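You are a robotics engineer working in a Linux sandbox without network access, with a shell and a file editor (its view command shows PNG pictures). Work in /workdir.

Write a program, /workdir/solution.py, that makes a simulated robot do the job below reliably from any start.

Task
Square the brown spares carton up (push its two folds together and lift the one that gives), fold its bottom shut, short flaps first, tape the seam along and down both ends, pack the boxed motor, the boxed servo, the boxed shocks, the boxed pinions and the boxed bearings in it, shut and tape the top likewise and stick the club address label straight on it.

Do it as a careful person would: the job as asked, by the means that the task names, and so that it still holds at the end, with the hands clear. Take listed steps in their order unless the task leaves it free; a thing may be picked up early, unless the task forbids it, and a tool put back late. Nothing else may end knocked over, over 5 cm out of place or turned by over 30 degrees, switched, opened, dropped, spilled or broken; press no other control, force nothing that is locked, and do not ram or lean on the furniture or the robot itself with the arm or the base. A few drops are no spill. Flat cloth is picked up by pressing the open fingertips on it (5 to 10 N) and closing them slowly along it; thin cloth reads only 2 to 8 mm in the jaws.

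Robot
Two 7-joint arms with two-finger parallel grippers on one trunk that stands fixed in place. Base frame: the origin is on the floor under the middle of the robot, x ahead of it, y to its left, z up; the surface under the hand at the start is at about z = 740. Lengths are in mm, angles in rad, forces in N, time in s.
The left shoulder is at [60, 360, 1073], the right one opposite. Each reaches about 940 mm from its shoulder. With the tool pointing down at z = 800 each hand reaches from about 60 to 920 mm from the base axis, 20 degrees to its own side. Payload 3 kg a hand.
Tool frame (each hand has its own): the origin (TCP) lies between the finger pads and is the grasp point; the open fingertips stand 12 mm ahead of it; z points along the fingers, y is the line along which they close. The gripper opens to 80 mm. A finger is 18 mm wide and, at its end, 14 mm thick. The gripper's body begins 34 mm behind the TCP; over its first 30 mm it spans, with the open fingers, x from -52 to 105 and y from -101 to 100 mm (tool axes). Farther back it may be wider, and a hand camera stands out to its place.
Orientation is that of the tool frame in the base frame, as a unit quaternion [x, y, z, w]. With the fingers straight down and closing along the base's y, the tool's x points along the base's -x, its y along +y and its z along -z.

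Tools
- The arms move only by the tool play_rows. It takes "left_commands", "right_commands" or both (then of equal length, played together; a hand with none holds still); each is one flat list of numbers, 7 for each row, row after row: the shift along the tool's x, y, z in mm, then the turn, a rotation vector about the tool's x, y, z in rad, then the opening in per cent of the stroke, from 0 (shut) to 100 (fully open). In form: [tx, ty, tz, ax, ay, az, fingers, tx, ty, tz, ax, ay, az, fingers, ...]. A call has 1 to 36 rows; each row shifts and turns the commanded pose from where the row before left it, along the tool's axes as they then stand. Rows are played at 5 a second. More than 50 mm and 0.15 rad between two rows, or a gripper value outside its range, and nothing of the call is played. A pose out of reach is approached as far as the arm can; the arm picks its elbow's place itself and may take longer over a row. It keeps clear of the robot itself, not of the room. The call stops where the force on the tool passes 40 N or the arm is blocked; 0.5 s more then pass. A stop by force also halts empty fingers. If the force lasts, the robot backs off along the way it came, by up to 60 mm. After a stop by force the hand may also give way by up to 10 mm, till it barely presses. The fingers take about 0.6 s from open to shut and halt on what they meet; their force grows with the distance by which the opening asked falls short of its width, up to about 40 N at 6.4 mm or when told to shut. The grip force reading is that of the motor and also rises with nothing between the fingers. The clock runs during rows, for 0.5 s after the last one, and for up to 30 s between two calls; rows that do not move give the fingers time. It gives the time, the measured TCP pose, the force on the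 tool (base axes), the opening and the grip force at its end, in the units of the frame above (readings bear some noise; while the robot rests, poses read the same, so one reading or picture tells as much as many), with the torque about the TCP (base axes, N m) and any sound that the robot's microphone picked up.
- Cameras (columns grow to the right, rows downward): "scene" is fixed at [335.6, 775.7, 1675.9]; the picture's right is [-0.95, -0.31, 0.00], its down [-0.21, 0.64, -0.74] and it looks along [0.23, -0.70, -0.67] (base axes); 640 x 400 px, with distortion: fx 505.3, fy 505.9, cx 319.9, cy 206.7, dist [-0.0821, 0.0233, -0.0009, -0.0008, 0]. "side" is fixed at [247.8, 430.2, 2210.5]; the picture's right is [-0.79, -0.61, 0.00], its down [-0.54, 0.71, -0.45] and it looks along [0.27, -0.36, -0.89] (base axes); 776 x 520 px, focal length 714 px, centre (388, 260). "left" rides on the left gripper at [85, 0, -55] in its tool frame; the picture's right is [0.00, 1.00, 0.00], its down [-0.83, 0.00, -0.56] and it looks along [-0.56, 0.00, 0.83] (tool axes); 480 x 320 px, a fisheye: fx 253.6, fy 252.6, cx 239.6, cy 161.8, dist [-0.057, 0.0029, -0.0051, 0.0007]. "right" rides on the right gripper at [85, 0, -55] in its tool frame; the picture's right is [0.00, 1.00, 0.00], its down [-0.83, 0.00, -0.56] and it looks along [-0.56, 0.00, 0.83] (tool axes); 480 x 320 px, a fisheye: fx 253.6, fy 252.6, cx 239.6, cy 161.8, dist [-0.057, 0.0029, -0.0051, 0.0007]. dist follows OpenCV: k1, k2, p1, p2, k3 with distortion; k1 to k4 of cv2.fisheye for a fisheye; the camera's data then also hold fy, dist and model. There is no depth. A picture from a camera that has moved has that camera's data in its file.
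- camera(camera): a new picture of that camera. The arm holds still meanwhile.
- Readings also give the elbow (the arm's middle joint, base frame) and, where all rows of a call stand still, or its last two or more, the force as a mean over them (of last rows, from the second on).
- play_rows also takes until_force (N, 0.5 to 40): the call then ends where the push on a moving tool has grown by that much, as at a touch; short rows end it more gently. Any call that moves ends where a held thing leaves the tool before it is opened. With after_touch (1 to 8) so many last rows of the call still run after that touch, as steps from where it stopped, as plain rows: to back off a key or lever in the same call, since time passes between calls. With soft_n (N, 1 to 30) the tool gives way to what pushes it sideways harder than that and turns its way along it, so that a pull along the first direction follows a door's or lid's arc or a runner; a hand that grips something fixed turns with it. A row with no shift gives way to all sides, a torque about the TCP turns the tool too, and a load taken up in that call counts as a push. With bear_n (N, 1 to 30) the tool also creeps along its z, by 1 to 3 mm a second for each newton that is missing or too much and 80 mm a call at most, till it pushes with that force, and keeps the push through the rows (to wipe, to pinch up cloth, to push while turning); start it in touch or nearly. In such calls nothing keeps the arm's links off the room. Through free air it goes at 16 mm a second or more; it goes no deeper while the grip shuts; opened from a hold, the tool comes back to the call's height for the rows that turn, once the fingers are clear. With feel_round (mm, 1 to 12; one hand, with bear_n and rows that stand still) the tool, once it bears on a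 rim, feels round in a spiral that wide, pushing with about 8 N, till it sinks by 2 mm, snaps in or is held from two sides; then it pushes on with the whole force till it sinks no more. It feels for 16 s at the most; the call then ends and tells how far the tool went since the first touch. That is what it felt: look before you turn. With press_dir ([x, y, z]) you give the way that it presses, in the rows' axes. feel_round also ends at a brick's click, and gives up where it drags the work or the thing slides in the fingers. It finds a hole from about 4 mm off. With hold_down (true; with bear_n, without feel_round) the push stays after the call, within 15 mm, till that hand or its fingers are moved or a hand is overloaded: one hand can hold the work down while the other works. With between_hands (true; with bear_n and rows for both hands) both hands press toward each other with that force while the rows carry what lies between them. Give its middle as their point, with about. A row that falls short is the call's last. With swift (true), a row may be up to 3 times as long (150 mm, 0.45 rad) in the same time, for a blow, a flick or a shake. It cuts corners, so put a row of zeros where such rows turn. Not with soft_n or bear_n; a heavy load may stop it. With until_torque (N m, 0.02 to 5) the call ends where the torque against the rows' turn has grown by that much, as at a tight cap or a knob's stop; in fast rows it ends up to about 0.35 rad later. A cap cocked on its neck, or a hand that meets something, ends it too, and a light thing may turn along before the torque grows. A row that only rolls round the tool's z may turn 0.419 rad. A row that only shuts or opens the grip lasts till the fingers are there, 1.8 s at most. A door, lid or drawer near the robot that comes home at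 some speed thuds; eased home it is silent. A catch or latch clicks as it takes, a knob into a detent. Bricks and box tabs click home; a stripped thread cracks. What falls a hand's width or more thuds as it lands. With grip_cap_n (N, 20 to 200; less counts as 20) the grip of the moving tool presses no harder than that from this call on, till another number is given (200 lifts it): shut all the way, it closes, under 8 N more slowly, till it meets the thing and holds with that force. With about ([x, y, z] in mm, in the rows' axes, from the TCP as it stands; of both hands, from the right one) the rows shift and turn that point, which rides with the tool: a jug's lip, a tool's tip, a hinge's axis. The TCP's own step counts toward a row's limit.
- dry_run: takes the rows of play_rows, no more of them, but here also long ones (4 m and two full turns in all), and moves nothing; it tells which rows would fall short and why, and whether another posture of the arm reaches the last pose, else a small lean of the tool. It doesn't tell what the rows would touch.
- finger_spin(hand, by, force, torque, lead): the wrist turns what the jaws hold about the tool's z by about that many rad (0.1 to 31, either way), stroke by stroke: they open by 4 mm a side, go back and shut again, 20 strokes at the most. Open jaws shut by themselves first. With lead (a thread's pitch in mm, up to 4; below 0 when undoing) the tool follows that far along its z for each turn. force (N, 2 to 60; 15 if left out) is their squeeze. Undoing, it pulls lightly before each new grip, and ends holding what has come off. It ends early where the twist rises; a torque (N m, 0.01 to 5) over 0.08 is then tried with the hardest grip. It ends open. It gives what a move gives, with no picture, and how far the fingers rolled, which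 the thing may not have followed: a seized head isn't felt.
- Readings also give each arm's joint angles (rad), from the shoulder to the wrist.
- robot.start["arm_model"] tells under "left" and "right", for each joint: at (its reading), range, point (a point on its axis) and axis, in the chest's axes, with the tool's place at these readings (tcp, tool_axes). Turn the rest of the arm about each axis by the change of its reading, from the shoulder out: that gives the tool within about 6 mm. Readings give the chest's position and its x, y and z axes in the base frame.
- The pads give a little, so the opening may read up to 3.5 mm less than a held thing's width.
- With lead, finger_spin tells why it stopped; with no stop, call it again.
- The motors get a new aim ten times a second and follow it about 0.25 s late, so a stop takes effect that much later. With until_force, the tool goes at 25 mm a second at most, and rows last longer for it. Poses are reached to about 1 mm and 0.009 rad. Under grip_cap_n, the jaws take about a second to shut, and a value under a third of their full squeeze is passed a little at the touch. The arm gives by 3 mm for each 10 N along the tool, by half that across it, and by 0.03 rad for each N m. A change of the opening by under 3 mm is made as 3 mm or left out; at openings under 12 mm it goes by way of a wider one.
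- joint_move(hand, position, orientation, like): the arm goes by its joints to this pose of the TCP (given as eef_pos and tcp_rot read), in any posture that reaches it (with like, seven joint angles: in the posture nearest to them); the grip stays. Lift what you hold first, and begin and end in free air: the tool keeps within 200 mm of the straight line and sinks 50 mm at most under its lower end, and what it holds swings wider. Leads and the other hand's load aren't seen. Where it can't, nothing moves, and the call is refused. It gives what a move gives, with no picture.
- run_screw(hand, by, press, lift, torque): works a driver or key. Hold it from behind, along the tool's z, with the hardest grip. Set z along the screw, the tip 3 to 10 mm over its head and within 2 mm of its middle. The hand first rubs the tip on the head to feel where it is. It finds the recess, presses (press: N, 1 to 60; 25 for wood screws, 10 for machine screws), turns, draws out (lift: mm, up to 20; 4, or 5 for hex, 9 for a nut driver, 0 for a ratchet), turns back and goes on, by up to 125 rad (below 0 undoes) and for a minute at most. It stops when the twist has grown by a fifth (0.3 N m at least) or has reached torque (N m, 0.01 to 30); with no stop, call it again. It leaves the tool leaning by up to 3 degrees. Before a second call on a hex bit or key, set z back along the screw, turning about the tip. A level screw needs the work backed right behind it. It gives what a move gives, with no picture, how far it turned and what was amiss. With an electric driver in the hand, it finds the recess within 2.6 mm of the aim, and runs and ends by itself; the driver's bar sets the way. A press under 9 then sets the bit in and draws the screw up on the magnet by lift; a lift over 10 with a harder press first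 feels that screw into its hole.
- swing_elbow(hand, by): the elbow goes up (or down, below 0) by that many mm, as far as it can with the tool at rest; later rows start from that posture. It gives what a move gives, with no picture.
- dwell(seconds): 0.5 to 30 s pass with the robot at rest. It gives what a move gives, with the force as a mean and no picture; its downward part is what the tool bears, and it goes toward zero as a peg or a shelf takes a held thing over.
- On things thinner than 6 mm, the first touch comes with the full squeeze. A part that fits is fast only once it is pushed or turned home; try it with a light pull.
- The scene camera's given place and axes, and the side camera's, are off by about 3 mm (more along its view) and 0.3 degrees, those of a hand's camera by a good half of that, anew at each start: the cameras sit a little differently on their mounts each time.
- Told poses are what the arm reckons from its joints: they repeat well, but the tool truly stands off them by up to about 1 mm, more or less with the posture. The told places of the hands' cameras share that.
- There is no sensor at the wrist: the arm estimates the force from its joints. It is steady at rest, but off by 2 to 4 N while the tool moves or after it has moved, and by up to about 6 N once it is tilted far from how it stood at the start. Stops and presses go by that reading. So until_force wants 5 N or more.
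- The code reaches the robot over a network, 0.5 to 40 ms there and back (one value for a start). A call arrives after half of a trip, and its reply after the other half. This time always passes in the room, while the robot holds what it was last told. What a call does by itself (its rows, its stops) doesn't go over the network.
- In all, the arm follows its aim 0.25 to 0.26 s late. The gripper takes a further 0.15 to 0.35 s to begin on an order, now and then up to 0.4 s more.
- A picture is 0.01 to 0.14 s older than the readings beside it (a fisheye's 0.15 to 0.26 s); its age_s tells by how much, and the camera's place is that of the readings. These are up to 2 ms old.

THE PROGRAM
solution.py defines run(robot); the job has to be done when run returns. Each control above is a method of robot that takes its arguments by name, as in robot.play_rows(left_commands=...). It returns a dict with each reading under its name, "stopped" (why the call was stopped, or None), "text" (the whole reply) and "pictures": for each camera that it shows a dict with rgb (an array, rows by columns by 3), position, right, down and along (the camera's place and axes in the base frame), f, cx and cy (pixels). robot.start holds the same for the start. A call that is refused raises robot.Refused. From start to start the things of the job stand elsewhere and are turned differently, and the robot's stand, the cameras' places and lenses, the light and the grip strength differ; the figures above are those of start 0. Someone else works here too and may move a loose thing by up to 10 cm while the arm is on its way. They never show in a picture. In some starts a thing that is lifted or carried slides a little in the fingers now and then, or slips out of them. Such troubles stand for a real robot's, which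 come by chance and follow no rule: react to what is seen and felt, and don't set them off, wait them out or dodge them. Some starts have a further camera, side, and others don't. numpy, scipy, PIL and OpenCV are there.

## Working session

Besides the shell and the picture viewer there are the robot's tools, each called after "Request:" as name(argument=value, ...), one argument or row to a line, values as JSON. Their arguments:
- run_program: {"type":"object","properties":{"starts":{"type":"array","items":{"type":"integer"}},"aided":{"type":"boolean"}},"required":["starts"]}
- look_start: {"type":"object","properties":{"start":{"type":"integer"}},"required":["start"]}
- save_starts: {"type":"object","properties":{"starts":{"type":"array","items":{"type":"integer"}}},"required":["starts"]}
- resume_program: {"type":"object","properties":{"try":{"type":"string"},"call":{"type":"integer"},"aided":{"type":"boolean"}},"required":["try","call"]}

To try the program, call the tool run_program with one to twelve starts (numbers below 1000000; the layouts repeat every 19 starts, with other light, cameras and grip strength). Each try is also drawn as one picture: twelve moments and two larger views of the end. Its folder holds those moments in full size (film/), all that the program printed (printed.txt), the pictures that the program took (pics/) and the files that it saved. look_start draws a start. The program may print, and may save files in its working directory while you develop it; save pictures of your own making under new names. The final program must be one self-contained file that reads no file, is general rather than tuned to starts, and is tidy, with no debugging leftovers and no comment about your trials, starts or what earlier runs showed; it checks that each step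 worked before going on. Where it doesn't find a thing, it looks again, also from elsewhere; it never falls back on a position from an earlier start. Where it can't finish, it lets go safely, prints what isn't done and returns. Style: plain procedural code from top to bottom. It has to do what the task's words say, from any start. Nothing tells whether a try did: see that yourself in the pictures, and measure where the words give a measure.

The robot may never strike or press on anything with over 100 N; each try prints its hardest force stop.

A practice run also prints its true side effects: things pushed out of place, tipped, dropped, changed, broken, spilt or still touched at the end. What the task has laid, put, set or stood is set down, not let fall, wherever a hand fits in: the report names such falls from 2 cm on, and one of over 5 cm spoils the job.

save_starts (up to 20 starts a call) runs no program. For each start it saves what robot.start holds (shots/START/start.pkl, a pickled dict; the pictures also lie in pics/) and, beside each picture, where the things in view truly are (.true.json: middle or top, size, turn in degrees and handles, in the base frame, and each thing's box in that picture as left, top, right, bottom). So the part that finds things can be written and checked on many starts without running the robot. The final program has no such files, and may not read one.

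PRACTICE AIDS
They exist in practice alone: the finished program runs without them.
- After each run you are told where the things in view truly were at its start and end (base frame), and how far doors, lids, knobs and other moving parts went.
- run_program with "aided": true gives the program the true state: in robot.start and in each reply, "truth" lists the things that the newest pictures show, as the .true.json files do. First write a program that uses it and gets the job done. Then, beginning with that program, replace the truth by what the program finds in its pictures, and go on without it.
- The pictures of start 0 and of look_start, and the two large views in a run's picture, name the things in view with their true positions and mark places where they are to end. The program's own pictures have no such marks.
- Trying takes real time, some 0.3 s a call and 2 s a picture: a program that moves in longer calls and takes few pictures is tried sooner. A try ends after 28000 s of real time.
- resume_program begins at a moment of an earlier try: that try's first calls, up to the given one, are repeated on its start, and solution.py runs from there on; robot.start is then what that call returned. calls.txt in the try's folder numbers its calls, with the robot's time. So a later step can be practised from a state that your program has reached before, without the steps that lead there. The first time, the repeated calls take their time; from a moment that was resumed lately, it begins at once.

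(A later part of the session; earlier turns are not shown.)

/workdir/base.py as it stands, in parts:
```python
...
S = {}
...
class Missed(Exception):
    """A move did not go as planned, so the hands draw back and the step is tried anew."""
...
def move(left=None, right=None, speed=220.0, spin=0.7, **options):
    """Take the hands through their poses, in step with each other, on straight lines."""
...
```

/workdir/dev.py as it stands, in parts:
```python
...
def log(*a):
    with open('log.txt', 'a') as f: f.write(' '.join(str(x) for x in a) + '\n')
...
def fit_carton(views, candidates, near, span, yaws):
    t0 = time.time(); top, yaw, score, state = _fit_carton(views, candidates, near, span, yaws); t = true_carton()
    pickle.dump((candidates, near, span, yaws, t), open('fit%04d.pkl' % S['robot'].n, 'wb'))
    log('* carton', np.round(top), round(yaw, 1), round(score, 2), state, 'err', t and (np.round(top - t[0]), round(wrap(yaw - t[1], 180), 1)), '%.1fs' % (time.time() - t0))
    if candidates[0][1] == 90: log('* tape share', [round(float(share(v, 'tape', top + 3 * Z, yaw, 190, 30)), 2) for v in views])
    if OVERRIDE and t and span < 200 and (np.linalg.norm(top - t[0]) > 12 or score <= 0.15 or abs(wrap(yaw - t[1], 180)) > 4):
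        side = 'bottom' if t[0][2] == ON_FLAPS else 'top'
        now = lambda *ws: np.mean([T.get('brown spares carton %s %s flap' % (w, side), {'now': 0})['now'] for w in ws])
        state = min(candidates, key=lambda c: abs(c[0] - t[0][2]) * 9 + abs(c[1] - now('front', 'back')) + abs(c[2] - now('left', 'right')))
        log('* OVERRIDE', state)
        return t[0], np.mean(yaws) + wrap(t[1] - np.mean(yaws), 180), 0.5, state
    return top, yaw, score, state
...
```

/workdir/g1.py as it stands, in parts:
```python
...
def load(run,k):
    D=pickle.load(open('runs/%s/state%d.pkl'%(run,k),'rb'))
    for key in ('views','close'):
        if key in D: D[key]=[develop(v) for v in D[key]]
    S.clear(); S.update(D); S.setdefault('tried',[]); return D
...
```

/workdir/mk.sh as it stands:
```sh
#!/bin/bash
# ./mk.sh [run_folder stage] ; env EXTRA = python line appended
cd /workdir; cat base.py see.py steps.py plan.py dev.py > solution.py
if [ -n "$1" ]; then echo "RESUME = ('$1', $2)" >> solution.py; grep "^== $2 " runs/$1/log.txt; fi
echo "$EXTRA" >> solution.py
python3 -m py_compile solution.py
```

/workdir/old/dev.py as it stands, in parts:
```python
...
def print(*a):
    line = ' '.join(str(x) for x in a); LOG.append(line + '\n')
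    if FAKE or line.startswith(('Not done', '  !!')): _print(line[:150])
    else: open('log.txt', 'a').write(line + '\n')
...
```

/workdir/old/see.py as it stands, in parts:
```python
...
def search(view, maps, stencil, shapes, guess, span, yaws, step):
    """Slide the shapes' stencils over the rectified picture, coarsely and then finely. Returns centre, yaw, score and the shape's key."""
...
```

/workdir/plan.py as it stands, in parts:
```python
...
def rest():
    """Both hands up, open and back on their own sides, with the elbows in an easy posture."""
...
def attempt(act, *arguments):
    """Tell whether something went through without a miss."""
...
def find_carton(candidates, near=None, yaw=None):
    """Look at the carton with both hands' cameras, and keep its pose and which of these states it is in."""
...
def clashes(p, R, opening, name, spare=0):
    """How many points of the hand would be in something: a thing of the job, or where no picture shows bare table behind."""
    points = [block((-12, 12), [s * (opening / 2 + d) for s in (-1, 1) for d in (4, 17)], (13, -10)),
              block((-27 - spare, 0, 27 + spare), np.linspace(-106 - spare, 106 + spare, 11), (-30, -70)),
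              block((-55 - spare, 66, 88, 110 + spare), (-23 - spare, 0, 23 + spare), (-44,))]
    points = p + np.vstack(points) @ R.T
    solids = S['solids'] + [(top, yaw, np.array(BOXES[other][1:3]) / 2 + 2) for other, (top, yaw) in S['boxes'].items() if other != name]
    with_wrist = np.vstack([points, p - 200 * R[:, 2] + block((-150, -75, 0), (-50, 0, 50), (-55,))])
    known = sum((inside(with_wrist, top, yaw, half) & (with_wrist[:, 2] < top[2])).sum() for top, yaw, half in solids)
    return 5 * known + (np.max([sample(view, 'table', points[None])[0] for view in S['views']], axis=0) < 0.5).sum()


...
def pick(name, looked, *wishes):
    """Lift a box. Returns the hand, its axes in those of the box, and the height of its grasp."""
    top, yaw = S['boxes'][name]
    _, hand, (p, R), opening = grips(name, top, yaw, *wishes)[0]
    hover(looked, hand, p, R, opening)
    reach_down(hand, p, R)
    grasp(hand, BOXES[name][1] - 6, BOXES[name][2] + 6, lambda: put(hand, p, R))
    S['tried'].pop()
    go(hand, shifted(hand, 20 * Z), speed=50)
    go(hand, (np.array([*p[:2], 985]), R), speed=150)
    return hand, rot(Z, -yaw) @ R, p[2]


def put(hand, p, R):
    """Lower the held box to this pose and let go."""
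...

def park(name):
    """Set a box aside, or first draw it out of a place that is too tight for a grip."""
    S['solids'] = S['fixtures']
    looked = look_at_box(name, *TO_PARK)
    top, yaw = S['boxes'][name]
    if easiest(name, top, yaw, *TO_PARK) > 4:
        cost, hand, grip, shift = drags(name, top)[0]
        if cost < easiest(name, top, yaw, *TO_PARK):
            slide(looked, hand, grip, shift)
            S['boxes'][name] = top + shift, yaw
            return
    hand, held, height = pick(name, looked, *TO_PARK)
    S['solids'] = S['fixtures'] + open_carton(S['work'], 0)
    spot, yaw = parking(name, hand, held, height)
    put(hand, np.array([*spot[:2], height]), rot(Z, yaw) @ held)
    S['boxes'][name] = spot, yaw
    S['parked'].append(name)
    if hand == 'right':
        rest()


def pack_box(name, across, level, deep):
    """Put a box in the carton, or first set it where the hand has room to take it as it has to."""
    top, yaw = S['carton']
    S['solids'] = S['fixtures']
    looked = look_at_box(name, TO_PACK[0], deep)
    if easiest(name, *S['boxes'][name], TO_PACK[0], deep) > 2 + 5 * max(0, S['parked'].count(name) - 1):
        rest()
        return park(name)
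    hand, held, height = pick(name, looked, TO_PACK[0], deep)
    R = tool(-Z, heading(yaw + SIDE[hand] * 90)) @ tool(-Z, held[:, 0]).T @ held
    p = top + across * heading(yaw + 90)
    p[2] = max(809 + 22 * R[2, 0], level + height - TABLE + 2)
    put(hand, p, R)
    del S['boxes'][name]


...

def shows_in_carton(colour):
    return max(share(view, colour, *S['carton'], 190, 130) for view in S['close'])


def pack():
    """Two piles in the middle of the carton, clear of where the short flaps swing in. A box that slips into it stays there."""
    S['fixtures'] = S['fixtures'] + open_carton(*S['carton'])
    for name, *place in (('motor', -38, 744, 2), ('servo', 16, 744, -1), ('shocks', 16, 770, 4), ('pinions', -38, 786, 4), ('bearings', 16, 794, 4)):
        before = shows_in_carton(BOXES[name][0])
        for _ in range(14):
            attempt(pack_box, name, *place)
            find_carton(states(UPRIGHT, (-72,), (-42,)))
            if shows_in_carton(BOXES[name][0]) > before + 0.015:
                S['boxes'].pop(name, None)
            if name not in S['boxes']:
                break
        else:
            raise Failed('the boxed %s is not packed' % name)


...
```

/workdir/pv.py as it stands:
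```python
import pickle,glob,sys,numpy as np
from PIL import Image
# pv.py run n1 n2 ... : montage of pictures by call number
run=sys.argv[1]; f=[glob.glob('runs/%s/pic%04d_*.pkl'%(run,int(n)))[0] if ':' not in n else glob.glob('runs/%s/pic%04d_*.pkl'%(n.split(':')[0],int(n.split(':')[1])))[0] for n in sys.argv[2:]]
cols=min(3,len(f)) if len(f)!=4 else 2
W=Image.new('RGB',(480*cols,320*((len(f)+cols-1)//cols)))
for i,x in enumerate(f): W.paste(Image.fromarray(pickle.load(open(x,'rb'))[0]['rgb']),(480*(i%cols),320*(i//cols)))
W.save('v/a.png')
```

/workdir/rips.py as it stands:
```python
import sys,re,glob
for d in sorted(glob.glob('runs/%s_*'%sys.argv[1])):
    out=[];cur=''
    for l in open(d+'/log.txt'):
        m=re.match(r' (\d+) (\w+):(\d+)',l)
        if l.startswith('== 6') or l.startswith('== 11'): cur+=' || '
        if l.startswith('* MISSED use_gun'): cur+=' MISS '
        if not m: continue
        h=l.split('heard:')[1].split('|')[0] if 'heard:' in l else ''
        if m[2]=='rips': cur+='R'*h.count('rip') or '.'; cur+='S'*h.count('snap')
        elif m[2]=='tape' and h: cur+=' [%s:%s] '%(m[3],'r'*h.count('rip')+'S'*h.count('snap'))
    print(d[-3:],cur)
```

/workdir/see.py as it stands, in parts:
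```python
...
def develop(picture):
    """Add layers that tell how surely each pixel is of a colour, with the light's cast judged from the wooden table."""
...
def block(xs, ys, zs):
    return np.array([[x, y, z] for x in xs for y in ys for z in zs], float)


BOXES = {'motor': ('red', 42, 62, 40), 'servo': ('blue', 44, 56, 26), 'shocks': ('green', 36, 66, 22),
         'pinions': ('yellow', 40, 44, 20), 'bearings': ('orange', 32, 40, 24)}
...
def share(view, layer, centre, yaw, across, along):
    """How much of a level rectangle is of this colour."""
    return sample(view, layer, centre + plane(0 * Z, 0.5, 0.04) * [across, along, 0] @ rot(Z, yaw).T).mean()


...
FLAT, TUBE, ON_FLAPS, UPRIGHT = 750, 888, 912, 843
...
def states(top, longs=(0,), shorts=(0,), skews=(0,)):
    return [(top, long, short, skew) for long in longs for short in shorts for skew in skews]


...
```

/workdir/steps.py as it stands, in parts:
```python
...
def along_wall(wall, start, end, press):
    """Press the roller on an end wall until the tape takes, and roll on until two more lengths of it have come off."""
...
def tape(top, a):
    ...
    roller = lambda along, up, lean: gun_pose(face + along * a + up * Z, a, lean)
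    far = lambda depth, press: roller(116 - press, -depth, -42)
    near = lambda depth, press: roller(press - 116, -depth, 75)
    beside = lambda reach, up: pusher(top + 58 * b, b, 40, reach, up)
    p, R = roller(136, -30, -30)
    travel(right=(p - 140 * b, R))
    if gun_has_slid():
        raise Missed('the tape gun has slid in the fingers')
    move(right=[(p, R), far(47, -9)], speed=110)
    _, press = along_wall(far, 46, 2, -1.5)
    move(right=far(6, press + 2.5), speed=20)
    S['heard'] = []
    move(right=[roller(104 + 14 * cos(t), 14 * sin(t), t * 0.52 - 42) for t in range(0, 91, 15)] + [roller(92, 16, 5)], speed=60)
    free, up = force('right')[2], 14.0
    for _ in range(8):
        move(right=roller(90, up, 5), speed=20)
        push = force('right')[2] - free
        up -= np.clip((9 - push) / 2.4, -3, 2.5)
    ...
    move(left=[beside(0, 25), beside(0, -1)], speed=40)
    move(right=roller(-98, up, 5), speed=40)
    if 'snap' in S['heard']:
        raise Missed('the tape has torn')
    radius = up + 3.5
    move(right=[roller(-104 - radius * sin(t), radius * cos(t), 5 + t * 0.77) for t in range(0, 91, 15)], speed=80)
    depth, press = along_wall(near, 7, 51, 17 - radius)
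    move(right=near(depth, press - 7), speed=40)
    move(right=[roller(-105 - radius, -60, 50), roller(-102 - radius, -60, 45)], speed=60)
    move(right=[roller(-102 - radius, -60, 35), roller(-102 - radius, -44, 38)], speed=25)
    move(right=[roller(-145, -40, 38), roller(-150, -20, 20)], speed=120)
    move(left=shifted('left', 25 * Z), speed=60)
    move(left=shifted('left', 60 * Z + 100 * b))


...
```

```bash
cd /workdir; awk '/^== 1 /,/^== 2 /' runs/090_start169/log.txt | grep '^\*' | cut -c1-110; echo; awk '/^== 9 /,/^== 10 /' runs/090_start169/log.txt | grep '^\*' | grep -v carton | cut -c1-110 | head -24; grep -n 'passed its limit' runs/090_start176/log.txt | cut -c1-150; grep -A8 '^ 55[3-6] ' runs/090_start176/log.txt | cut -c1-200 | tail -16; ls runs/090_start169/pic03[3-8]*
```

```text
* boxed pinions [633.  34.] 146 0.73 [] err None
* hover pick left [633.  34. 758.] tilt 14 cam 146 clash 0
* boxed shocks [426. 148.] 110 0.93 [] err None
* hover pick left [426. 148. 758.] tilt 0 cam 110 clash 0
* boxed servo [426.  54.] 144 0.92 [] err None
* hover pick left [426.  54. 758.] tilt 0 cam 144 clash 0
* boxed motor [555.  56.] 11 0.93 [] err None
* hover pick left [555.  56. 770.] tilt 0 cam 11 clash 0
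* boxed bearings [819.  29.] 88 0.75 [] err None
* hover slide right [826.  29. 783.] tilt 36 cam 143 clash 7
* boxed bearings [753. -21.] 89 0.83 [] err None
* hover pick left [753. -21. 758.] tilt 14 cam 179 clash 0

* boxed motor [442. 426.] 0 0.89 [] err None
* hover pick left [442. 426. 778.] tilt 0 cam 180 clash 0
* boxed servo [420. 315.] 0 0.88 [] err None
* hover pick left [420. 315. 767.] tilt 0 cam 180 clash 0
* MISSED pack_box something is under the fingers
* boxed servo [424. 315.] 0 0.92 [] err None
* hover pick left [424. 315. 767.] tilt 14 cam 0 clash 0
* MISSED pack_box something is under the fingers
* boxed servo [418. 315.] 0 0.85 [] err None
* hover pick left [418. 315. 767.] tilt 14 cam 0 clash 0
* MISSED pack_box something is under the fingers
* boxed servo [420. 315.] 0 0.88 [] err None
* boxed servo [422. 318.] 0 0.87 [] err None
* hover pick left [422. 318. 758.] tilt 28 cam 90 clash 0
* boxed servo [420. 337.] 137 0.88 [] err None
* hover pick left [420. 337. 767.] tilt 0 cam 137 clash 0
* boxed shocks [381. 145.] 0 0.94 [] err None
* hover pick left [381. 145. 758.] tilt 0 cam 0 clash 0
* boxed pinions [424. 237.] 45 0.83 [] err None
* hover pick left [424. 237. 758.] tilt 0 cam 45 clash 0
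* boxed bearings [404. 505.] 45 0.8 [] err None
* hover pick left [404. 505. 760.] tilt 0 cam 45 clash 0
535: 532 peel_label:10 L0,-3,-1 w3.4 R1,0,0 w80.0  !! stopped in row 1 (left hand): the force on the tool passed its limit at 40 N (the readings are f
 553 stick_label:20 L-1,-3,0 w14.3 R-3,-3,11 w39.7  
 554 stick_label:21 L0,-3,-2 w14.3 R1,0,-2 w40.0  
   q [2.251, 0.935, -1.566, 2.018, -2.51, -0.574, 2.073] [-35.9, 110.0, 1260.0] [0.208, 0.354, 0.353, 1.742, 0.148, 1.473, -2.581] [231.9, -294.0, 1343.0]
 555 lift_hands:3 L0,-2,-1 w14.3 R0,1,-1 w40.0  !! left hand out of reach, approached as far as the arm can: row 3 (row 3: joint 6, 7 at its end (1 is at the shoulder); short by 10.0 mm and 0.0 rad)
   q [2.194, 0.812, -1.525, 1.993, -2.599, -0.569, 2.08] [-8.0, 124.0, 1287.8] [0.201, 0.26, 0.312, 1.812, 0.154, 1.428, -2.381] [209.0, -303.9, 1358.0]
 556 f:1 L-1,-3,-2 w79.7 R0,1,-1 w80.0  !! left hand out of reach, approached as far as the arm can: row 2 (row 2: joint 6, 7 at its end (1 is at the shoulder); short by 18.0 mm and 0.07 rad)
* MISSED travel out of reach
   q [2.166, 0.773, -1.515, 1.983, -2.601, -0.579, 2.047] [3.0, 127.9, 1295.9] [0.199, 0.253, 0.312, 1.824, 0.155, 1.412, -2.384] [207.1, -304.0, 1359.1]
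 557 retrace:4 L0,-2,0 w79.7 R0,2,-2 w80.0  !! left hand out of reach, approached as far as the arm can: row 1 (row 1: joint 6, 7 at its end (1 is at the shoulder); short by 8.0 mm and 0.035 rad)
 558 draw_back:6 L0,-2,-1 w79.7 R-1,2,-1 w80.0  
   q [2.197, 0.759, -1.545, 1.998, -2.608, -0.578, 2.042] [-2.0, 134.0, 1301.1] [0.195, 0.25, 0.312, 1.778, 0.152, 1.463, -2.381] [206.1, -304.9, 1360.0]
 559 draw_back:8 L0,-2,-2 w79.7 R-1,1,0 w80.0  !! left hand out of reach, approached as far as the arm can: row 2 (row 2: joint 6, 7 at its end (1 is at the shoulder); short by 11.0 mm and 0.017 rad)
   q [2.192, 0.689, -1.552, 2.025, -2.641, -0.571, 2.063] [9.2, 147.9, 1316.1] [0.18, 0.148, 0.274, 1.899, 0.148, 1.408, -2.182] [179.1, -316.0, 1374.1]
 560 rest:6 L0,-3,-1 w79.7 R1,1,0 w80.0  !! left hand out of reach, approached as far as the arm can: row 2 (row 2: joint 6, 7 at its end (1 is at the shoulder); short by 15.0 mm and 0.07 rad)
runs/090_start169/pic0336_left.pkl
runs/090_start169/pic0337_right.pkl
runs/090_start169/pic0342_left.pkl
runs/090_start169/pic0351_left.pkl
runs/090_start169/pic0352_right.pkl
runs/090_start169/pic0357_left.pkl
runs/090_start169/pic0367_left.pkl
runs/090_start169/pic0368_right.pkl
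runs/090_start169/pic0373_left.pkl
runs/090_start169/pic0383_left.pkl
runs/090_start169/pic0384_right.pkl
runs/090_start169/pic0389_left.pkl
```

```bash
cd /workdir; python3 pv.py 090_start169 342 357 373 389; grep -E '^ 3(4[3-6]|59|76) ' runs/090_start169/log.txt | cut -c1-90
```

```text
 343 hover:8 L-2,-1,2 w73.9 R-1,-1,1 w80.0  
 344 pick:5 L0,0,4 w73.9 R0,0,1 w80.0  !! stopped in row 12 (left hand): the force on the 
 345 draw_back:6 L-1,0,3 w73.9 R0,0,1 w80.0  
 346 draw_back:8 L-1,-1,0 w73.9 R-1,0,-1 w80.0  
 359 pick:5 L-1,0,3 w73.9 R-1,0,-1 w80.0  !! stopped in row 12 (left hand): the force on t
 376 pick:5 L-2,-1,3 w73.6 R0,0,0 w80.0  !! stopped in row 12 (left hand): the force on th
```

View /workdir/v/a.png

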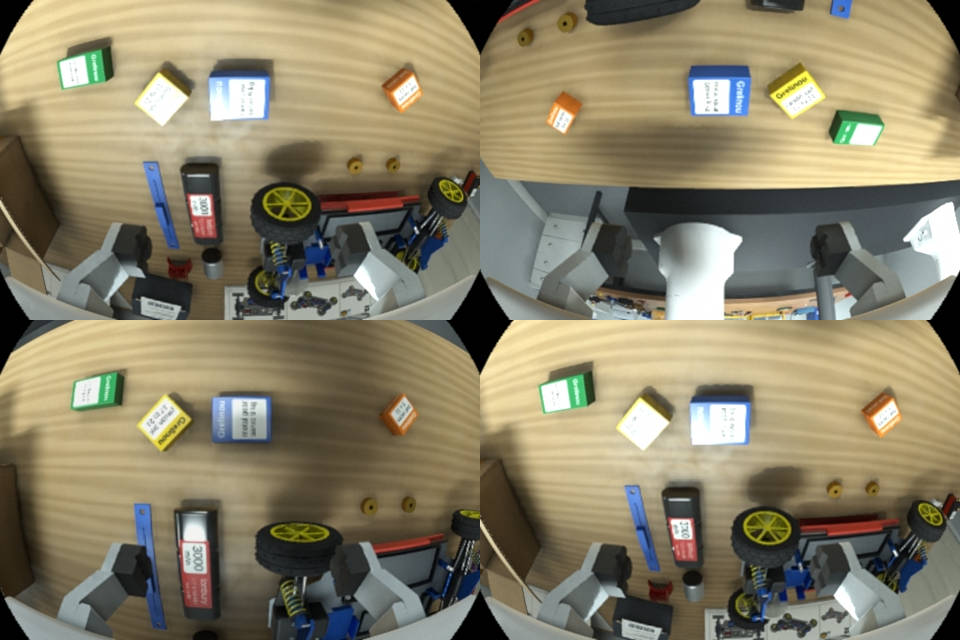

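```bash
cd /workdir; cat g1.py | head -20; cat > p1.py <<'E'
import sys,re,glob,pickle,os
exec(open('base.py').read()); exec(open('see.py').read())
for d in sorted(glob.glob('runs/090_*')+glob.glob('runs/089_*')):
    L=open(d+'/log.txt').read()
    if '== 10' not in L: continue
    a=int(re.search(r'== 9 .*call (\d+)',L)[1]); b=int(re.search(r'== 10 .*call (\d+)',L)[1])
    seg=L[L.index('== 9 '):L.index('== 10 ')].split('\n')
    D=pickle.load(open(d+'/state9.pkl','rb')); close=[develop(v) for v in D['close']]; cart=D['carton']
    sh=lambda c: max(share(v,c,*cart,190,130) for v in close)
    prev={n:sh(BOXES[n][0]) for n in BOXES}; out=[]; name=None; n=a; missed=False
    for l in seg:
        m=re.match(r' (\d+) ',l)
        if m: n=int(m[1])
        if l.startswith('* boxed'): name=l.split()[2]
        if l.startswith('* MISSED'): missed=True
        if l.startswith('* carton'):
            v=[float(x) for x in re.findall(r'-?\d+\.?\d*',l)[:4]]; cart=(np.array(v[:3]),v[3])
            close=[develop(pickle.load(open('%s/pic%04d_%s.pkl'%(d,n+k,h),'rb'))[0]) for k,h in ((1,'left'),(2,'right'))]
            now={k:sh(BOXES[k][0]) for k in BOXES}
            out.append('%s%s%+.3f'%(name[:2],'?' if missed else '',now[name]-prev[name])); prev=now; missed=False
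    print(d[5:],' '.join(out))
E
python3 p1.py
```

```text
import pickle,glob,sys
exec(open('base.py').read()+open('see.py').read()+open('steps.py').read()+open('plan.py').read())
def load(run,k):
    D=pickle.load(open('runs/%s/state%d.pkl'%(run,k),'rb'))
    for key in ('views','close'):
        if key in D: D[key]=[develop(v) for v in D[key]]
    S.clear(); S.update(D); S.setdefault('tried',[]); return D
if __name__=='__main__':
  for run in sorted(glob.glob('runs/07[04]_*')):
    run=run[5:]; load(run,1); S['tried']=[]
    out=[]
    for name,(top,yaw) in S['boxes'].items():
        S['solids']=S['fixtures']; g=grips(name,top,yaw,*TO_PARK)
        S['solids']=S['fixtures']+open_carton(S['work'],0); e=easiest(name,top,yaw,*TO_PACK)
        if not g or g[0][0]>0.65: out.append('%s %s park %.1f %s tilt %d pack %.1f'%(name,np.round(top[:2]),g[0][0],g[0][1],np.degrees(np.arccos(-g[0][2][1][2,2])),e) if g else name+' none')
    print(run,int(run.split('start')[1])%19,'|'.join(out))
089_start136 mo+0.000 mo+0.089 se+0.036 sh+0.057 pi?+0.004 pi?-0.003 pi+0.038 be+0.040
089_start148 mo+0.086 se+0.027 sh+0.063 pi+0.033 be+0.058
089_start154 mo+0.089 se+0.027 sh+0.061 pi+0.042 be+0.048
089_start156 mo+0.090 se+0.033 sh?+0.000 sh?+0.000 sh+0.062 pi?+0.000 pi+0.032 be+0.031
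089_start158 mo+0.087 se+0.049 sh+0.051 pi+0.044 be+0.058
089_start159 mo+0.089 se+0.028 sh+0.065 pi+0.044 be+0.034
089_start160 mo+0.090 se+0.030 sh+0.061 pi+0.036 be+0.014 be+0.061
089_start161 mo+0.091 se+0.034 sh+0.055 pi+0.041 be+0.075
089_start162 mo+0.089 se+0.028 sh?+0.000 sh?+0.000 sh+0.064 pi+0.037 be+0.046
089_start164 mo+0.085 se+0.042 sh+0.063 pi+0.033 be+0.056
089_start166 mo+0.089 se+0.040 sh+0.048 pi+0.037 be+0.028
090_start152 mo+0.084 se+0.030 sh+0.062 pi+0.040 be+0.030
090_start167 mo+0.086 se+0.030 sh+0.065 pi+0.035 be+0.029
090_start168 mo?+0.000 mo?-0.000 mo+0.000 mo+0.093 se+0.031 sh+0.062 pi+0.036 be+0.037
090_start169 mo+0.095 se?+0.000 se?+0.000 se?+0.000 se+0.000 se+0.033 sh+0.062 pi+0.035 be+0.044
090_start170 mo+0.089 se?+0.000 se?+0.000 se+0.000 se+0.038 sh+0.062 pi+0.042 be+0.040
090_start171 mo+0.093 se+0.041 sh+0.062 pi+0.040 be+0.037
090_start172 mo?+0.000 mo+0.099 se+0.033 sh+0.055 pi+0.040 be+0.039
090_start173 mo+0.091 se+0.034 sh+0.057 pi+0.042 be+0.065
090_start174 mo+0.083 se+0.046 sh?+0.000 sh+0.063 pi+0.026 be+0.052
090_start175 mo+0.083 se+0.030 sh+0.057 pi+0.033 be+0.039
090_start176 mo+0.085 se+0.036 sh+0.057 pi+0.035 be+0.041
090_start177 mo+0.089 se+0.036 sh+0.057 pi+0.043 be+0.059
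```

```bash
cd /workdir; python3 - <<'E'
s=open('plan.py').read()
def rep(a,b):
    global s
    assert s.count(a)==1,a
    s=s.replace(a,b)
rep("block((-12, 12), [s *","block((-12, 0, 12), [s *")
rep("""        rest()
        return park(name)
""","""        rest()
        park(name)
        raise Missed('the box had to be moved first')
""")
rep("""    put(hand, p, R)
    del S['boxes'][name]
""","""    put(hand, p, R)
""")
rep("""def shows_in_carton(colour):
    return max(share(view, colour, *S['carton'], 190, 130) for view in S['close'])""","""def shows_in_carton(name):
    return max(share(view, BOXES[name][0], *S['carton'], 190, 130) for view in S['close'])""")
rep("""        before = shows_in_carton(BOXES[name][0])
        for _ in range(14):
            attempt(pack_box, name, *place)
            find_carton(states(UPRIGHT, (-72,), (-42,)))
            if shows_in_carton(BOXES[name][0]) > before + 0.015:
                S['boxes'].pop(name, None)
            if name not in S['boxes']:
                break
""","""        before = shows_in_carton(name)
        for _ in range(14):
            placed = attempt(pack_box, name, *place)
            find_carton(states(UPRIGHT, (-72,), (-42,)))
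            if shows_in_carton(name) - before > (0.005 if placed else 0.02):
                del S['boxes'][name]
                break
""")
open('plan.py','w').write(s)
s=open('steps.py').read()
rep("far(47, -9)]","far(45, -9)]")
rep("along_wall(far, 46, 2, -1.5)","along_wall(far, 44, 2, -1.5)")
rep("""    move(right=[roller(-105 - radius, -60, 50), roller(-102 - radius, -60, 45)], speed=60)
    move(right=[roller(-102 - radius, -60, 35), roller(-102 - radius, -44, 38)], speed=25)
""","""    move(right=[roller(press - 122, -60, 50), roller(press - 119, -60, 45)], speed=60)
    move(right=[roller(press - 119, -60, 35), roller(press - 119, -39, 38)], speed=25)
""")
open('steps.py','w').write(s)
E
./mk.sh
```

```text
(no output)
```

Request:
run_program(
  starts=[178,179,180,181,182,183,184,185,186,187,188,189],
  aided=false,
)

```text
start 178: the program ran to its end; ended at 1117 s after 611 calls; force stops 0; side effects: boxed servo was let fall 2 cm into its place; boxed shocks was let fall 2 cm into its place; picture: runs/091_start178/film.png
truly, at the start (base frame, mm): brown spares carton middle [607.0, -142.0, 742.0], turned -76.0 degrees; boxed motor middle [498.0, 145.0, 760.0], turned -74.0 degrees; brown spares carton inside top [564.0, -153.0, 813.0], turned -76.0 degrees; boxed servo middle [676.0, 46.0, 753.0], turned 9.0 degrees; boxed shocks middle [709.0, 120.0, 751.0], turned -93.0 degrees; boxed pinions middle [523.0, 13.0, 750.0], turned -152.0 degrees; boxed bearings middle [799.0, -31.0, 752.0], turned 171.0 degrees; club address label middle [816.0, 144.0, 815.0], turned -94.0 degrees; rear left buggy wheel middle [533.0, 365.0, 802.0], turned to -0.0 degrees (shut 0.0, open 360.0); long stick pack middle [578.0, 269.0, 752.0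], turned 0.0 degrees; blue battery strap middle [598.0, 205.0, 747.0], turned 0.0 degrees; brown spares carton back bottom flap middle [557.0, -299.0, 751.0], turned to 0.0 degrees (shut 90.0, open 0.0); brown spares carton right bottom flap middle [568.0, -327.0, 744.0], turned to -0.0 degrees (shut 90.0, open 0.0); silver buggy motor middle [712.0, 271.0, 758.0], turned 0.0 degrees; red finned motor clamp middle [732.0, 207.0, 757.0], turned -90.0 degrees; rear right buggy wheel middle [707.0, 365.0, 802.0], turned to -0.0 degrees (shut 0.0, open 360.0)
truly, at the end (base frame, mm): brown spares carton middle [558.0, -195.0, 792.0], turned 178.0 degrees; boxed motor middle [558.0, -160.0, 767.0], turned -92.0 degrees; brown spares carton inside top [560.0, -123.0, 748.0], turned 178.0 degrees; boxed servo middle [557.0, -110.0, 756.0], turned 88.0 degrees; boxed shocks middle [556.0, -111.0, 780.0], turned -92.0 degrees; boxed pinions middle [555.0, -159.0, 797.0], turned 178.0 degrees; boxed bearings middle [559.0, -104.0, 803.0], turned -2.0 degrees; club address label middle [555.0, -94.0, 845.0], turned -90.0 degrees; rear left buggy wheel middle [533.0, 365.0, 802.0], turned to -0.0 degrees (shut 0.0, open 360.0); brown spares carton back top flap middle [559.0, -87.0, 843.0], turned to 90.3 degrees (shut 90.0, open 0.0); yellow capped oil middle [586.0, -582.0, 791.0], turned -90.0 degrees; long stick pack middle [578.0, 269.0, 752.0], turned 0.0 degrees; blue battery strap middle [598.0, 205.0, 747.0], turned 0.0 degrees; brown spares carton front top flap middle [559.0, -159.0, 843.0], turned to 90.3 degrees (shut 90.0, open 0.0); brown spares carton back wall middle [560.0, -51.0, 792.0], turned to 91.1 degrees (shut 90.0, open 0.0); brown spares carton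 right top flap middle [493.0, -120.0, 839.0], turned to 89.9 degrees (shut 90.0, open 0.0)
truly, parts that move: rear left buggy wheel turns from 0 (shut) to 360 (open) degrees: -0 at the start, -0 to -0 on the way, -0 at the end; brown spares carton back bottom flap turns from 90 (shut) to 0 (open) degrees: 0 at the start, -93.3 to 90.3 on the way, 90 at the end; brown spares carton right bottom flap turns from 90 (shut) to 0 (open) degrees: -0 at the start, -0 to 143.9 on the way, 89.7 at the end; rear right buggy wheel turns from 0 (shut) to 360 (open) degrees: -0 at the start, -0 to -0 on the way, -0 at the end; brown spares carton front bottom flap turns from 90 (shut) to 0 (open) degrees: 0 at the start, -92.9 to 90.3 on the way, 90 at the end; brown spares carton left wall turns from 90 (shut) to 0 (open) degrees: 2 at the start, 2 to 122.5 on the way, 88.9 at the end; brown spares carton left top flap turns from 90 (shut) to 0 (open) degrees: 0 at the start, -82.9 to 147.9 on the way, 89.9 at the end; brown spares carton front top flap turns from 90 (shut) to 0 (open) degrees: 0 at the start, -119 to 90.4 on the way, 90.3 at the end

start 179: the program ran to its end; ended at 1154 s after 631 calls; force stops 0; side effects: boxed servo was let fall 4 cm into its place; picture: runs/091_start179/film.png
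truly, at the start (base frame, mm): brown spares carton middle [549.0, -83.0, 742.0], turned -92.0 degrees; boxed motor middle [483.0, 188.0, 760.0], turned 128.0 degrees; brown spares carton inside top [504.0, -81.0, 813.0], turned -92.0 degrees; boxed servo middle [605.0, 142.0, 753.0], turned -39.0 degrees; boxed shocks middle [710.0, 103.0, 751.0], turned 34.0 degrees; boxed pinions middle [419.0, 64.0, 750.0], turned -47.0 degrees; boxed bearings middle [762.0, -73.0, 752.0], turned -163.0 degrees; club address label middle [848.0, 153.0, 815.0], turned -89.0 degrees; brown spares carton back top flap middle [630.0, -225.0, 751.0], turned to 0.0 degrees (shut 90.0, open 0.0); brown spares carton right top flap middle [625.0, -255.0, 744.0], turned to -0.0 degrees (shut 90.0, open 0.0); brown spares carton back wall middle [544.0, -222.0, 751.0], turned to 178.0 degrees (shut 90.0, open 0.0); brown spares carton right wall middle [543.0, -253.0, 744.0], turned to 2.0 degrees (shut 90.0, open 0.0); brown spares carton front top flap middle [635.0, -86.0, 742.0], turned to 0.0 degrees (shut 90.0, open 0.0); brown spares carton left top flap middle [632.0, -55.0, 748.0], turned to 0.0 degrees (shut 90.0, open 0.0); red tape gun middle [674.0, -398.0, 769.0], turned 10.0 degrees; brown spares carton left wall middle [550.0, -53.0, 748.0], turned to 2.0 degrees (shut 90.0, open 0.0)
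truly, at the end (base frame, mm): brown spares carton middle [545.0, -153.0, 792.0], turned 176.0 degrees; boxed motor middle [546.0, -115.0, 765.0], turned 85.0 degrees; brown spares carton inside top [550.0, -81.0, 748.0], turned 176.0 degrees; boxed servo middle [548.0, -67.0, 756.0], turned -94.0 degrees; boxed shocks middle [548.0, -62.0, 780.0], turned -94.0 degrees; boxed pinions middle [546.0, -121.0, 795.0], turned -3.0 degrees; boxed bearings middle [549.0, -67.0, 803.0], turned 178.0 degrees; club address label middle [551.0, -55.0, 845.0], turned -93.0 degrees; rear left buggy wheel middle [533.0, 415.0, 802.0], turned to -0.0 degrees (shut 0.0, open 360.0); brown spares carton front top flap middle [547.0, -117.0, 843.0], turned to 90.3 degrees (shut 90.0, open 0.0); long stick pack middle [578.0, 319.0, 752.0], turned 0.0 degrees; blue battery strap middle [598.0, 255.0, 747.0], turned 0.0 degrees; yellow capped oil middle [586.0, -532.0, 791.0], turned -90.0 degrees; brown spares carton back top flap middle [547.0, -45.0, 843.0], turned to 90.3 degrees (shut 90.0, open 0.0); brown spares carton back wall middle [550.0, -9.0, 792.0], turned to 92.4 degrees (shut 90.0, open 0.0); brown spares carton right top flap middle [481.0, -75.0, 839.0], turned to 90.0 degrees (shut 90.0, open 0.0)
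truly, parts that move: brown spares carton back top flap turns from 90 (shut) to 0 (open) degrees: 0 at the start, -118.1 to 90.3 on the way, 90.3 at the end; brown spares carton right top flap turns from 90 (shut) to 0 (open) degrees: -0 at the start, -83.7 to 147.1 on the way, 90 at the end; brown spares carton back wall turns from 90 (shut) to 0 (open) degrees: 178 at the start, 46 to 178 on the way, 92.4 at the end; brown spares carton right wall turns from 90 (shut) to 0 (open) degrees: 2 at the start, 2 to 134 on the way, 87.6 at the end; brown spares carton front top flap turns from 90 (shut) to 0 (open) degrees: 0 at the start, -120.1 to 90.3 on the way, 90.3 at the end; brown spares carton left top flap turns from 90 (shut) to 0 (open) degrees: 0 at the start, -85.1 to 144.6 on the way, 90 at the end; brown spares carton left wall turns from 90 (shut) to 0 (open) degrees: 2 at the start, 2 to 99.4 on the way, 87.6 at the end; rear left buggy wheel turns from 0 (shut) to 360 (open) degrees: -0 at the start, -0 to -0 on the way, -0 at the end

start 180: the program ran to its end; ended at 1301 s after 679 calls; force stops 0; side effects: boxed motor was let fall 2 cm into its place; boxed shocks was let fall 2 cm into its place; picture: runs/091_start180/film.png
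truly, at the start (base frame, mm): boxed motor middle [610.0, 8.0, 760.0], turned -67.0 degrees; brown spares carton inside top [588.0, -202.0, 813.0], turned -145.0 degrees; boxed servo middle [677.0, 86.0, 753.0], turned -75.0 degrees; boxed shocks middle [428.0, 19.0, 751.0], turned -86.0 degrees; boxed pinions middle [787.0, -48.0, 750.0], turned 72.0 degrees; boxed bearings middle [703.0, -5.0, 752.0], turned 173.0 degrees; club address label middle [849.0, 87.0, 815.0], turned -89.0 degrees; blue battery strap middle [648.0, 155.0, 747.0], turned 0.0 degrees; long stick pack middle [628.0, 219.0, 752.0], turned 0.0 degrees; rear left buggy wheel middle [583.0, 315.0, 802.0], turned to -0.0 degrees (shut 0.0, open 360.0); red finned motor clamp middle [782.0, 157.0, 757.0], turned -90.0 degrees; silver buggy motor middle [762.0, 221.0, 758.0], turned 0.0 degrees; brown spares carton back bottom flap middle [449.0, -247.0, 751.0], turned to 0.0 degrees (shut 90.0, open 0.0); brown spares carton back wall middle [498.0, -318.0, 751.0], turned to 178.0 degrees (shut 90.0, open 0.0); rear right buggy wheel middle [757.0, 315.0, 802.0], turned to -0.0 degrees (shut 0.0, open 360.0); brown spares carton right bottom flap middle [426.0, -268.0, 744.0], turned to -0.0 degrees (shut 90.0, open 0.0)
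truly, at the end (base frame, mm): brown spares carton middle [556.0, -246.0, 792.0], turned 178.0 degrees; boxed motor middle [555.0, -213.0, 765.0], turned -92.0 degrees; brown spares carton inside top [559.0, -175.0, 748.0], turned 178.0 degrees; boxed servo middle [555.0, -159.0, 756.0], turned -93.0 degrees; boxed shocks middle [557.0, -160.0, 780.0], turned -91.0 degrees; boxed pinions middle [557.0, -212.0, 795.0], turned -2.0 degrees; boxed bearings middle [556.0, -162.0, 803.0], turned 178.0 degrees; club address label middle [558.0, -148.0, 845.0], turned -92.0 degrees; brown spares carton front top flap middle [558.0, -211.0, 843.0], turned to 90.3 degrees (shut 90.0, open 0.0); rear left buggy wheel middle [583.0, 315.0, 802.0], turned to -0.0 degrees (shut 0.0, open 360.0); brown spares carton back top flap middle [557.0, -138.0, 843.0], turned to 90.3 degrees (shut 90.0, open 0.0); red tape gun middle [644.0, -472.0, 769.0], turned -1.0 degrees; brown spares carton back wall middle [558.0, -103.0, 792.0], turned to 91.5 degrees (shut 90.0, open 0.0); long stick pack middle [628.0, 219.0, 752.0], turned 0.0 degrees; brown spares carton right top flap middle [491.0, -171.0, 839.0], turned to 89.9 degrees (shut 90.0, open 0.0); blue battery strap middle [648.0, 155.0, 747.0], turned 0.0 degrees
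truly, parts that move: rear left buggy wheel turns from 0 (shut) to 360 (open) degrees: -0 at the start, -0 to -0 on the way, -0 at the end; brown spares carton back bottom flap turns from 90 (shut) to 0 (open) degrees: 0 at the start, -93.9 to 90.4 on the way, 90 at the end; brown spares carton back wall turns from 90 (shut) to 0 (open) degrees: 178 at the start, 46.6 to 178 on the way, 91.5 at the end; rear right buggy wheel turns from 0 (shut) to 360 (open) degrees: -0 at the start, -0 to -0 on the way, -0 at the end; brown spares carton right bottom flap turns from 90 (shut) to 0 (open) degrees: -0 at the start, -0 to 146.4 on the way, 89.7 at the end; brown spares carton front bottom flap turns from 90 (shut) to 0 (open) degrees: 0 at the start, -93.5 to 90.4 on the way, 90 at the end; brown spares carton left bottom flap turns from 90 (shut) to 0 (open) degrees: 0 at the start, 0 to 142.2 on the way, 89.7 at the end; brown spares carton back top flap turns from 90 (shut) to 0 (open) degrees: 0 at the start, -118.6 to 90.4 on the way, 90.3 at the end

start 181: the program ran to its end; ended at 1294 s after 702 calls; force stops 2, the hardest at 40 N; side effects: boxed motor was let fall 3 cm into its place; boxed servo was let fall 2 cm into its place; boxed shocks was let fall 2 cm into its place; picture: runs/091_start181/film.png
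truly, at the start (base frame, mm): brown spares carton middle [553.0, -124.0, 742.0], turned -63.0 degrees; boxed motor middle [727.0, 60.0, 760.0], turned 171.0 degrees; brown spares carton inside top [514.0, -144.0, 813.0], turned -63.0 degrees; boxed servo middle [440.0, 106.0, 753.0], turned -46.0 degrees; boxed shocks middle [598.0, 118.0, 751.0], turned 62.0 degrees; boxed pinions middle [520.0, 60.0, 750.0], turned 74.0 degrees; boxed bearings middle [832.0, -16.0, 752.0], turned 159.0 degrees; club address label middle [824.0, 118.0, 815.0], turned -69.0 degrees; long stick pack middle [578.0, 269.0, 752.0], turned 0.0 degrees; rear left buggy wheel middle [533.0, 365.0, 802.0], turned to -0.0 degrees (shut 0.0, open 360.0); blue battery strap middle [598.0, 205.0, 747.0], turned 0.0 degrees; rear right buggy wheel middle [707.0, 365.0, 802.0], turned to -0.0 degrees (shut 0.0, open 360.0); silver buggy motor middle [712.0, 271.0, 758.0], turned 0.0 degrees; red finned motor clamp middle [732.0, 207.0, 757.0], turned -90.0 degrees; brown spares carton back bottom flap middle [541.0, -288.0, 751.0], turned to 0.0 degrees (shut 90.0, open 0.0); brown spares carton right bottom flap middle [558.0, -313.0, 744.0], turned to -0.0 degrees (shut 90.0, open 0.0)
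truly, at the end (base frame, mm): brown spares carton middle [553.0, -191.0, 792.0], turned 177.0 degrees; boxed motor middle [554.0, -153.0, 765.0], turned 87.0 degrees; brown spares carton inside top [557.0, -119.0, 748.0], turned 177.0 degrees; boxed servo middle [560.0, -105.0, 756.0], turned -93.0 degrees; boxed shocks middle [560.0, -107.0, 780.0], turned 87.0 degrees; boxed pinions middle [554.0, -160.0, 795.0], turned 177.0 degrees; boxed bearings middle [558.0, -100.0, 803.0], turned 176.0 degrees; club address label middle [555.0, -92.0, 845.0], turned -93.0 degrees; rear left buggy wheel middle [533.0, 365.0, 802.0], turned to -0.0 degrees (shut 0.0, open 360.0); red tape gun middle [612.0, -400.0, 769.0], turned 13.0 degrees; brown spares carton front top flap middle [555.0, -155.0, 843.0], turned to 90.3 degrees (shut 90.0, open 0.0); long stick pack middle [578.0, 269.0, 752.0], turned 0.0 degrees; brown spares carton back top flap middle [558.0, -83.0, 843.0], turned to 90.3 degrees (shut 90.0, open 0.0); blue battery strap middle [598.0, 205.0, 747.0], turned 0.0 degrees; yellow capped oil middle [586.0, -582.0, 791.0], turned -90.0 degrees; brown spares carton back wall middle [560.0, -48.0, 792.0], turned to 90.2 degrees (shut 90.0, open 0.0)
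truly, parts that move: rear left buggy wheel turns from 0 (shut) to 360 (open) degrees: -0 at the start, -0 to -0 on the way, -0 at the end; rear right buggy wheel turns from 0 (shut) to 360 (open) degrees: -0 at the start, -0 to -0 on the way, -0 at the end; brown spares carton back bottom flap turns from 90 (shut) to 0 (open) degrees: 0 at the start, -93.3 to 90.3 on the way, 90 at the end; brown spares carton right bottom flap turns from 90 (shut) to 0 (open) degrees: -0 at the start, -0 to 146.7 on the way, 89.7 at the end; brown spares carton left top flap turns from 90 (shut) to 0 (open) degrees: 0 at the start, -83.7 to 149.4 on the way, 90.3 at the end; brown spares carton front top flap turns from 90 (shut) to 0 (open) degrees: 0 at the start, -123.4 to 90.4 on the way, 90.3 at the end; brown spares carton back top flap turns from 90 (shut) to 0 (open) degrees: 0 at the start, -119.8 to 90.4 on the way, 90.3 at the end; brown spares carton left wall turns from 90 (shut) to 0 (open) degrees: 2 at the start, 2 to 135 on the way, 89.8 at the end

start 182: the program ran to its end; ended at 1251 s after 679 calls; force stops 0; side effects: boxed motor was let fall 2 cm into its place; boxed servo was let fall 3 cm into its place; picture: runs/091_start182/film.png
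truly, at the start (base frame, mm): brown spares carton middle [520.0, -183.0, 742.0], turned -107.0 degrees; boxed motor middle [691.0, -30.0, 760.0], turned -114.0 degrees; brown spares carton inside top [477.0, -170.0, 813.0], turned -107.0 degrees; boxed servo middle [441.0, 39.0, 753.0], turned 172.0 degrees; boxed shocks middle [717.0, -210.0, 751.0], turned -28.0 degrees; boxed pinions middle [598.0, -18.0, 750.0], turned -13.0 degrees; boxed bearings middle [811.0, -107.0, 752.0], turned 22.0 degrees; club address label middle [836.0, 22.0, 815.0], turned -74.0 degrees; rear left buggy wheel middle [533.0, 265.0, 802.0], turned to -0.0 degrees (shut 0.0, open 360.0); long stick pack middle [578.0, 169.0, 752.0], turned 0.0 degrees; blue battery strap middle [598.0, 105.0, 747.0], turned 0.0 degrees; rear right buggy wheel middle [707.0, 265.0, 802.0], turned to -0.0 degrees (shut 0.0, open 360.0); silver buggy motor middle [712.0, 171.0, 758.0], turned 0.0 degrees; red finned motor clamp middle [732.0, 107.0, 757.0], turned -90.0 degrees; brown spares carton back wall middle [479.0, -317.0, 751.0], turned to 178.0 degrees (shut 90.0, open 0.0); brown spares carton right wall middle [470.0, -346.0, 744.0], turned to 2.0 degrees (shut 90.0, open 0.0)
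truly, at the end (base frame, mm): brown spares carton middle [544.0, -241.0, 792.0], turned 176.0 degrees; boxed motor middle [545.0, -210.0, 765.0], turned 85.0 degrees; brown spares carton inside top [550.0, -170.0, 748.0], turned 176.0 degrees; boxed servo middle [546.0, -155.0, 756.0], turned 86.0 degrees; boxed shocks middle [548.0, -151.0, 780.0], turned 85.0 degrees; boxed pinions middle [545.0, -209.0, 795.0], turned -4.0 degrees; boxed bearings middle [548.0, -152.0, 803.0], turned -5.0 degrees; club address label middle [546.0, -142.0, 845.0], turned -94.0 degrees; rear left buggy wheel middle [533.0, 266.0, 802.0], turned to 11.6 degrees (shut 0.0, open 360.0); long stick pack middle [579.0, 169.0, 752.0], turned 0.0 degrees; brown spares carton back top flap middle [546.0, -133.0, 843.0], turned to 90.2 degrees (shut 90.0, open 0.0); brown spares carton front top flap middle [547.0, -206.0, 843.0], turned to 90.2 degrees (shut 90.0, open 0.0); blue battery strap middle [598.0, 105.0, 747.0], turned 0.0 degrees; brown spares carton back wall middle [549.0, -97.0, 792.0], turned to 92.7 degrees (shut 90.0, open 0.0); brown spares carton right top flap middle [481.0, -163.0, 839.0], turned to 89.9 degrees (shut 90.0, open 0.0); rear right buggy wheel middle [707.0, 266.0, 802.0], turned to 0.0 degrees (shut 0.0, open 360.0)
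truly, parts that move: rear left buggy wheel turns from 0 (shut) to 360 (open) degrees: -0 at the start, -0 to 18.6 on the way, 11.6 at the end; rear right buggy wheel turns from 0 (shut) to 360 (open) degrees: -0 at the start, -0 to -0 on the way, 0 at the end; brown spares carton back wall turns from 90 (shut) to 0 (open) degrees: 178 at the start, 45.6 to 178 on the way, 92.7 at the end; brown spares carton right wall turns from 90 (shut) to 0 (open) degrees: 2 at the start, 2 to 134.4 on the way, 87.3 at the end; brown spares carton back bottom flap turns from 90 (shut) to 0 (open) degrees: 0 at the start, -92.9 to 90.3 on the way, 90 at the end; brown spares carton right bottom flap turns from 90 (shut) to 0 (open) degrees: -0 at the start, -0 to 147.1 on the way, 89.7 at the end; brown spares carton back top flap turns from 90 (shut) to 0 (open) degrees: 0 at the start, -122.2 to 90.3 on the way, 90.2 at the end; brown spares carton left top flap turns from 90 (shut) to 0 (open) degrees: 0 at the start, -84.8 to 148.8 on the way, 89.9 at the end

start 183: the program ran to its end; ended at 1583 s after 822 calls; force stops 2, the hardest at 40 N; side effects: boxed motor was let fall 3 cm into its place; boxed servo was let fall 4 cm into its place; picture: runs/091_start183/film.png
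truly, at the start (base frame, mm): boxed motor middle [520.0, 135.0, 760.0], turned 173.0 degrees; brown spares carton inside top [638.0, -126.0, 814.0], turned -108.0 degrees; boxed servo middle [515.0, 45.0, 753.0], turned -65.0 degrees; boxed shocks middle [425.0, 120.0, 751.0], turned 14.0 degrees; boxed pinions middle [621.0, 33.0, 750.0], turned -18.0 degrees; boxed bearings middle [711.0, 79.0, 752.0], turned 127.0 degrees; club address label middle [825.0, 138.0, 815.0], turned -87.0 degrees; brown spares carton back bottom flap middle [556.0, -247.0, 751.0], turned to 0.0 degrees (shut 90.0, open 0.0); brown spares carton right bottom flap middle [551.0, -276.0, 744.0], turned to -0.0 degrees (shut 90.0, open 0.0); brown spares carton back wall middle [638.0, -273.0, 751.0], turned to 178.0 degrees (shut 90.0, open 0.0); rear left buggy wheel middle [533.0, 365.0, 802.0], turned to -0.0 degrees (shut 0.0, open 360.0); brown spares carton right wall middle [629.0, -302.0, 744.0], turned to 2.0 degrees (shut 90.0, open 0.0); long stick pack middle [578.0, 269.0, 752.0], turned 0.0 degrees; blue battery strap middle [598.0, 205.0, 747.0], turned 0.0 degrees; red tape gun middle [620.0, -451.0, 769.0], turned 8.0 degrees; brown spares carton front bottom flap middle [599.0, -113.0, 742.0], turned to 0.0 degrees (shut 90.0, open 0.0)
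truly, at the end (base frame, mm): brown spares carton middle [558.0, -205.0, 792.0], turned 178.0 degrees; boxed motor middle [560.0, -171.0, 765.0], turned 89.0 degrees; brown spares carton inside top [560.0, -134.0, 748.0], turned 178.0 degrees; boxed servo middle [562.0, -116.0, 758.0], turned -91.0 degrees; boxed shocks middle [561.0, -118.0, 782.0], turned -92.0 degrees; boxed pinions middle [562.0, -173.0, 795.0], turned -2.0 degrees; boxed bearings middle [562.0, -118.0, 805.0], turned 179.0 degrees; club address label middle [557.0, -107.0, 845.0], turned -92.0 degrees; rear left buggy wheel middle [533.0, 365.0, 802.0], turned to -0.0 degrees (shut 0.0, open 360.0); red tape gun middle [619.0, -426.0, 769.0], turned 0.0 degrees; brown spares carton front top flap middle [559.0, -170.0, 843.0], turned to 90.3 degrees (shut 90.0, open 0.0); yellow capped oil middle [586.0, -582.0, 791.0], turned -90.0 degrees; blue battery strap middle [598.0, 205.0, 747.0], turned 0.0 degrees; long stick pack middle [578.0, 269.0, 752.0], turned 0.0 degrees; brown spares carton back top flap middle [559.0, -97.0, 843.0], turned to 90.3 degrees (shut 90.0, open 0.0); brown spares carton back wall middle [560.0, -62.0, 792.0], turned to 90.9 degrees (shut 90.0, open 0.0)
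truly, parts that move: brown spares carton back bottom flap turns from 90 (shut) to 0 (open) degrees: 0 at the start, -92.2 to 90.4 on the way, 90 at the end; brown spares carton right bottom flap turns from 90 (shut) to 0 (open) degrees: -0 at the start, -0 to 146.1 on the way, 89.7 at the end; brown spares carton back wall turns from 90 (shut) to 0 (open) degrees: 178 at the start, 46 to 178 on the way, 90.9 at the end; rear left buggy wheel turns from 0 (shut) to 360 (open) degrees: -0 at the start, -0 to -0 on the way, -0 at the end; brown spares carton right wall turns from 90 (shut) to 0 (open) degrees: 2 at the start, 2 to 134 on the way, 89.1 at the end; brown spares carton front bottom flap turns from 90 (shut) to 0 (open) degrees: 0 at the start, -94 to 90.4 on the way, 90 at the end; brown spares carton left bottom flap turns from 90 (shut) to 0 (open) degrees: 0 at the start, 0 to 140.7 on the way, 89.7 at the end; brown spares carton left wall turns from 90 (shut) to 0 (open) degrees: 2 at the start, 2 to 134 on the way, 89.1 at the end

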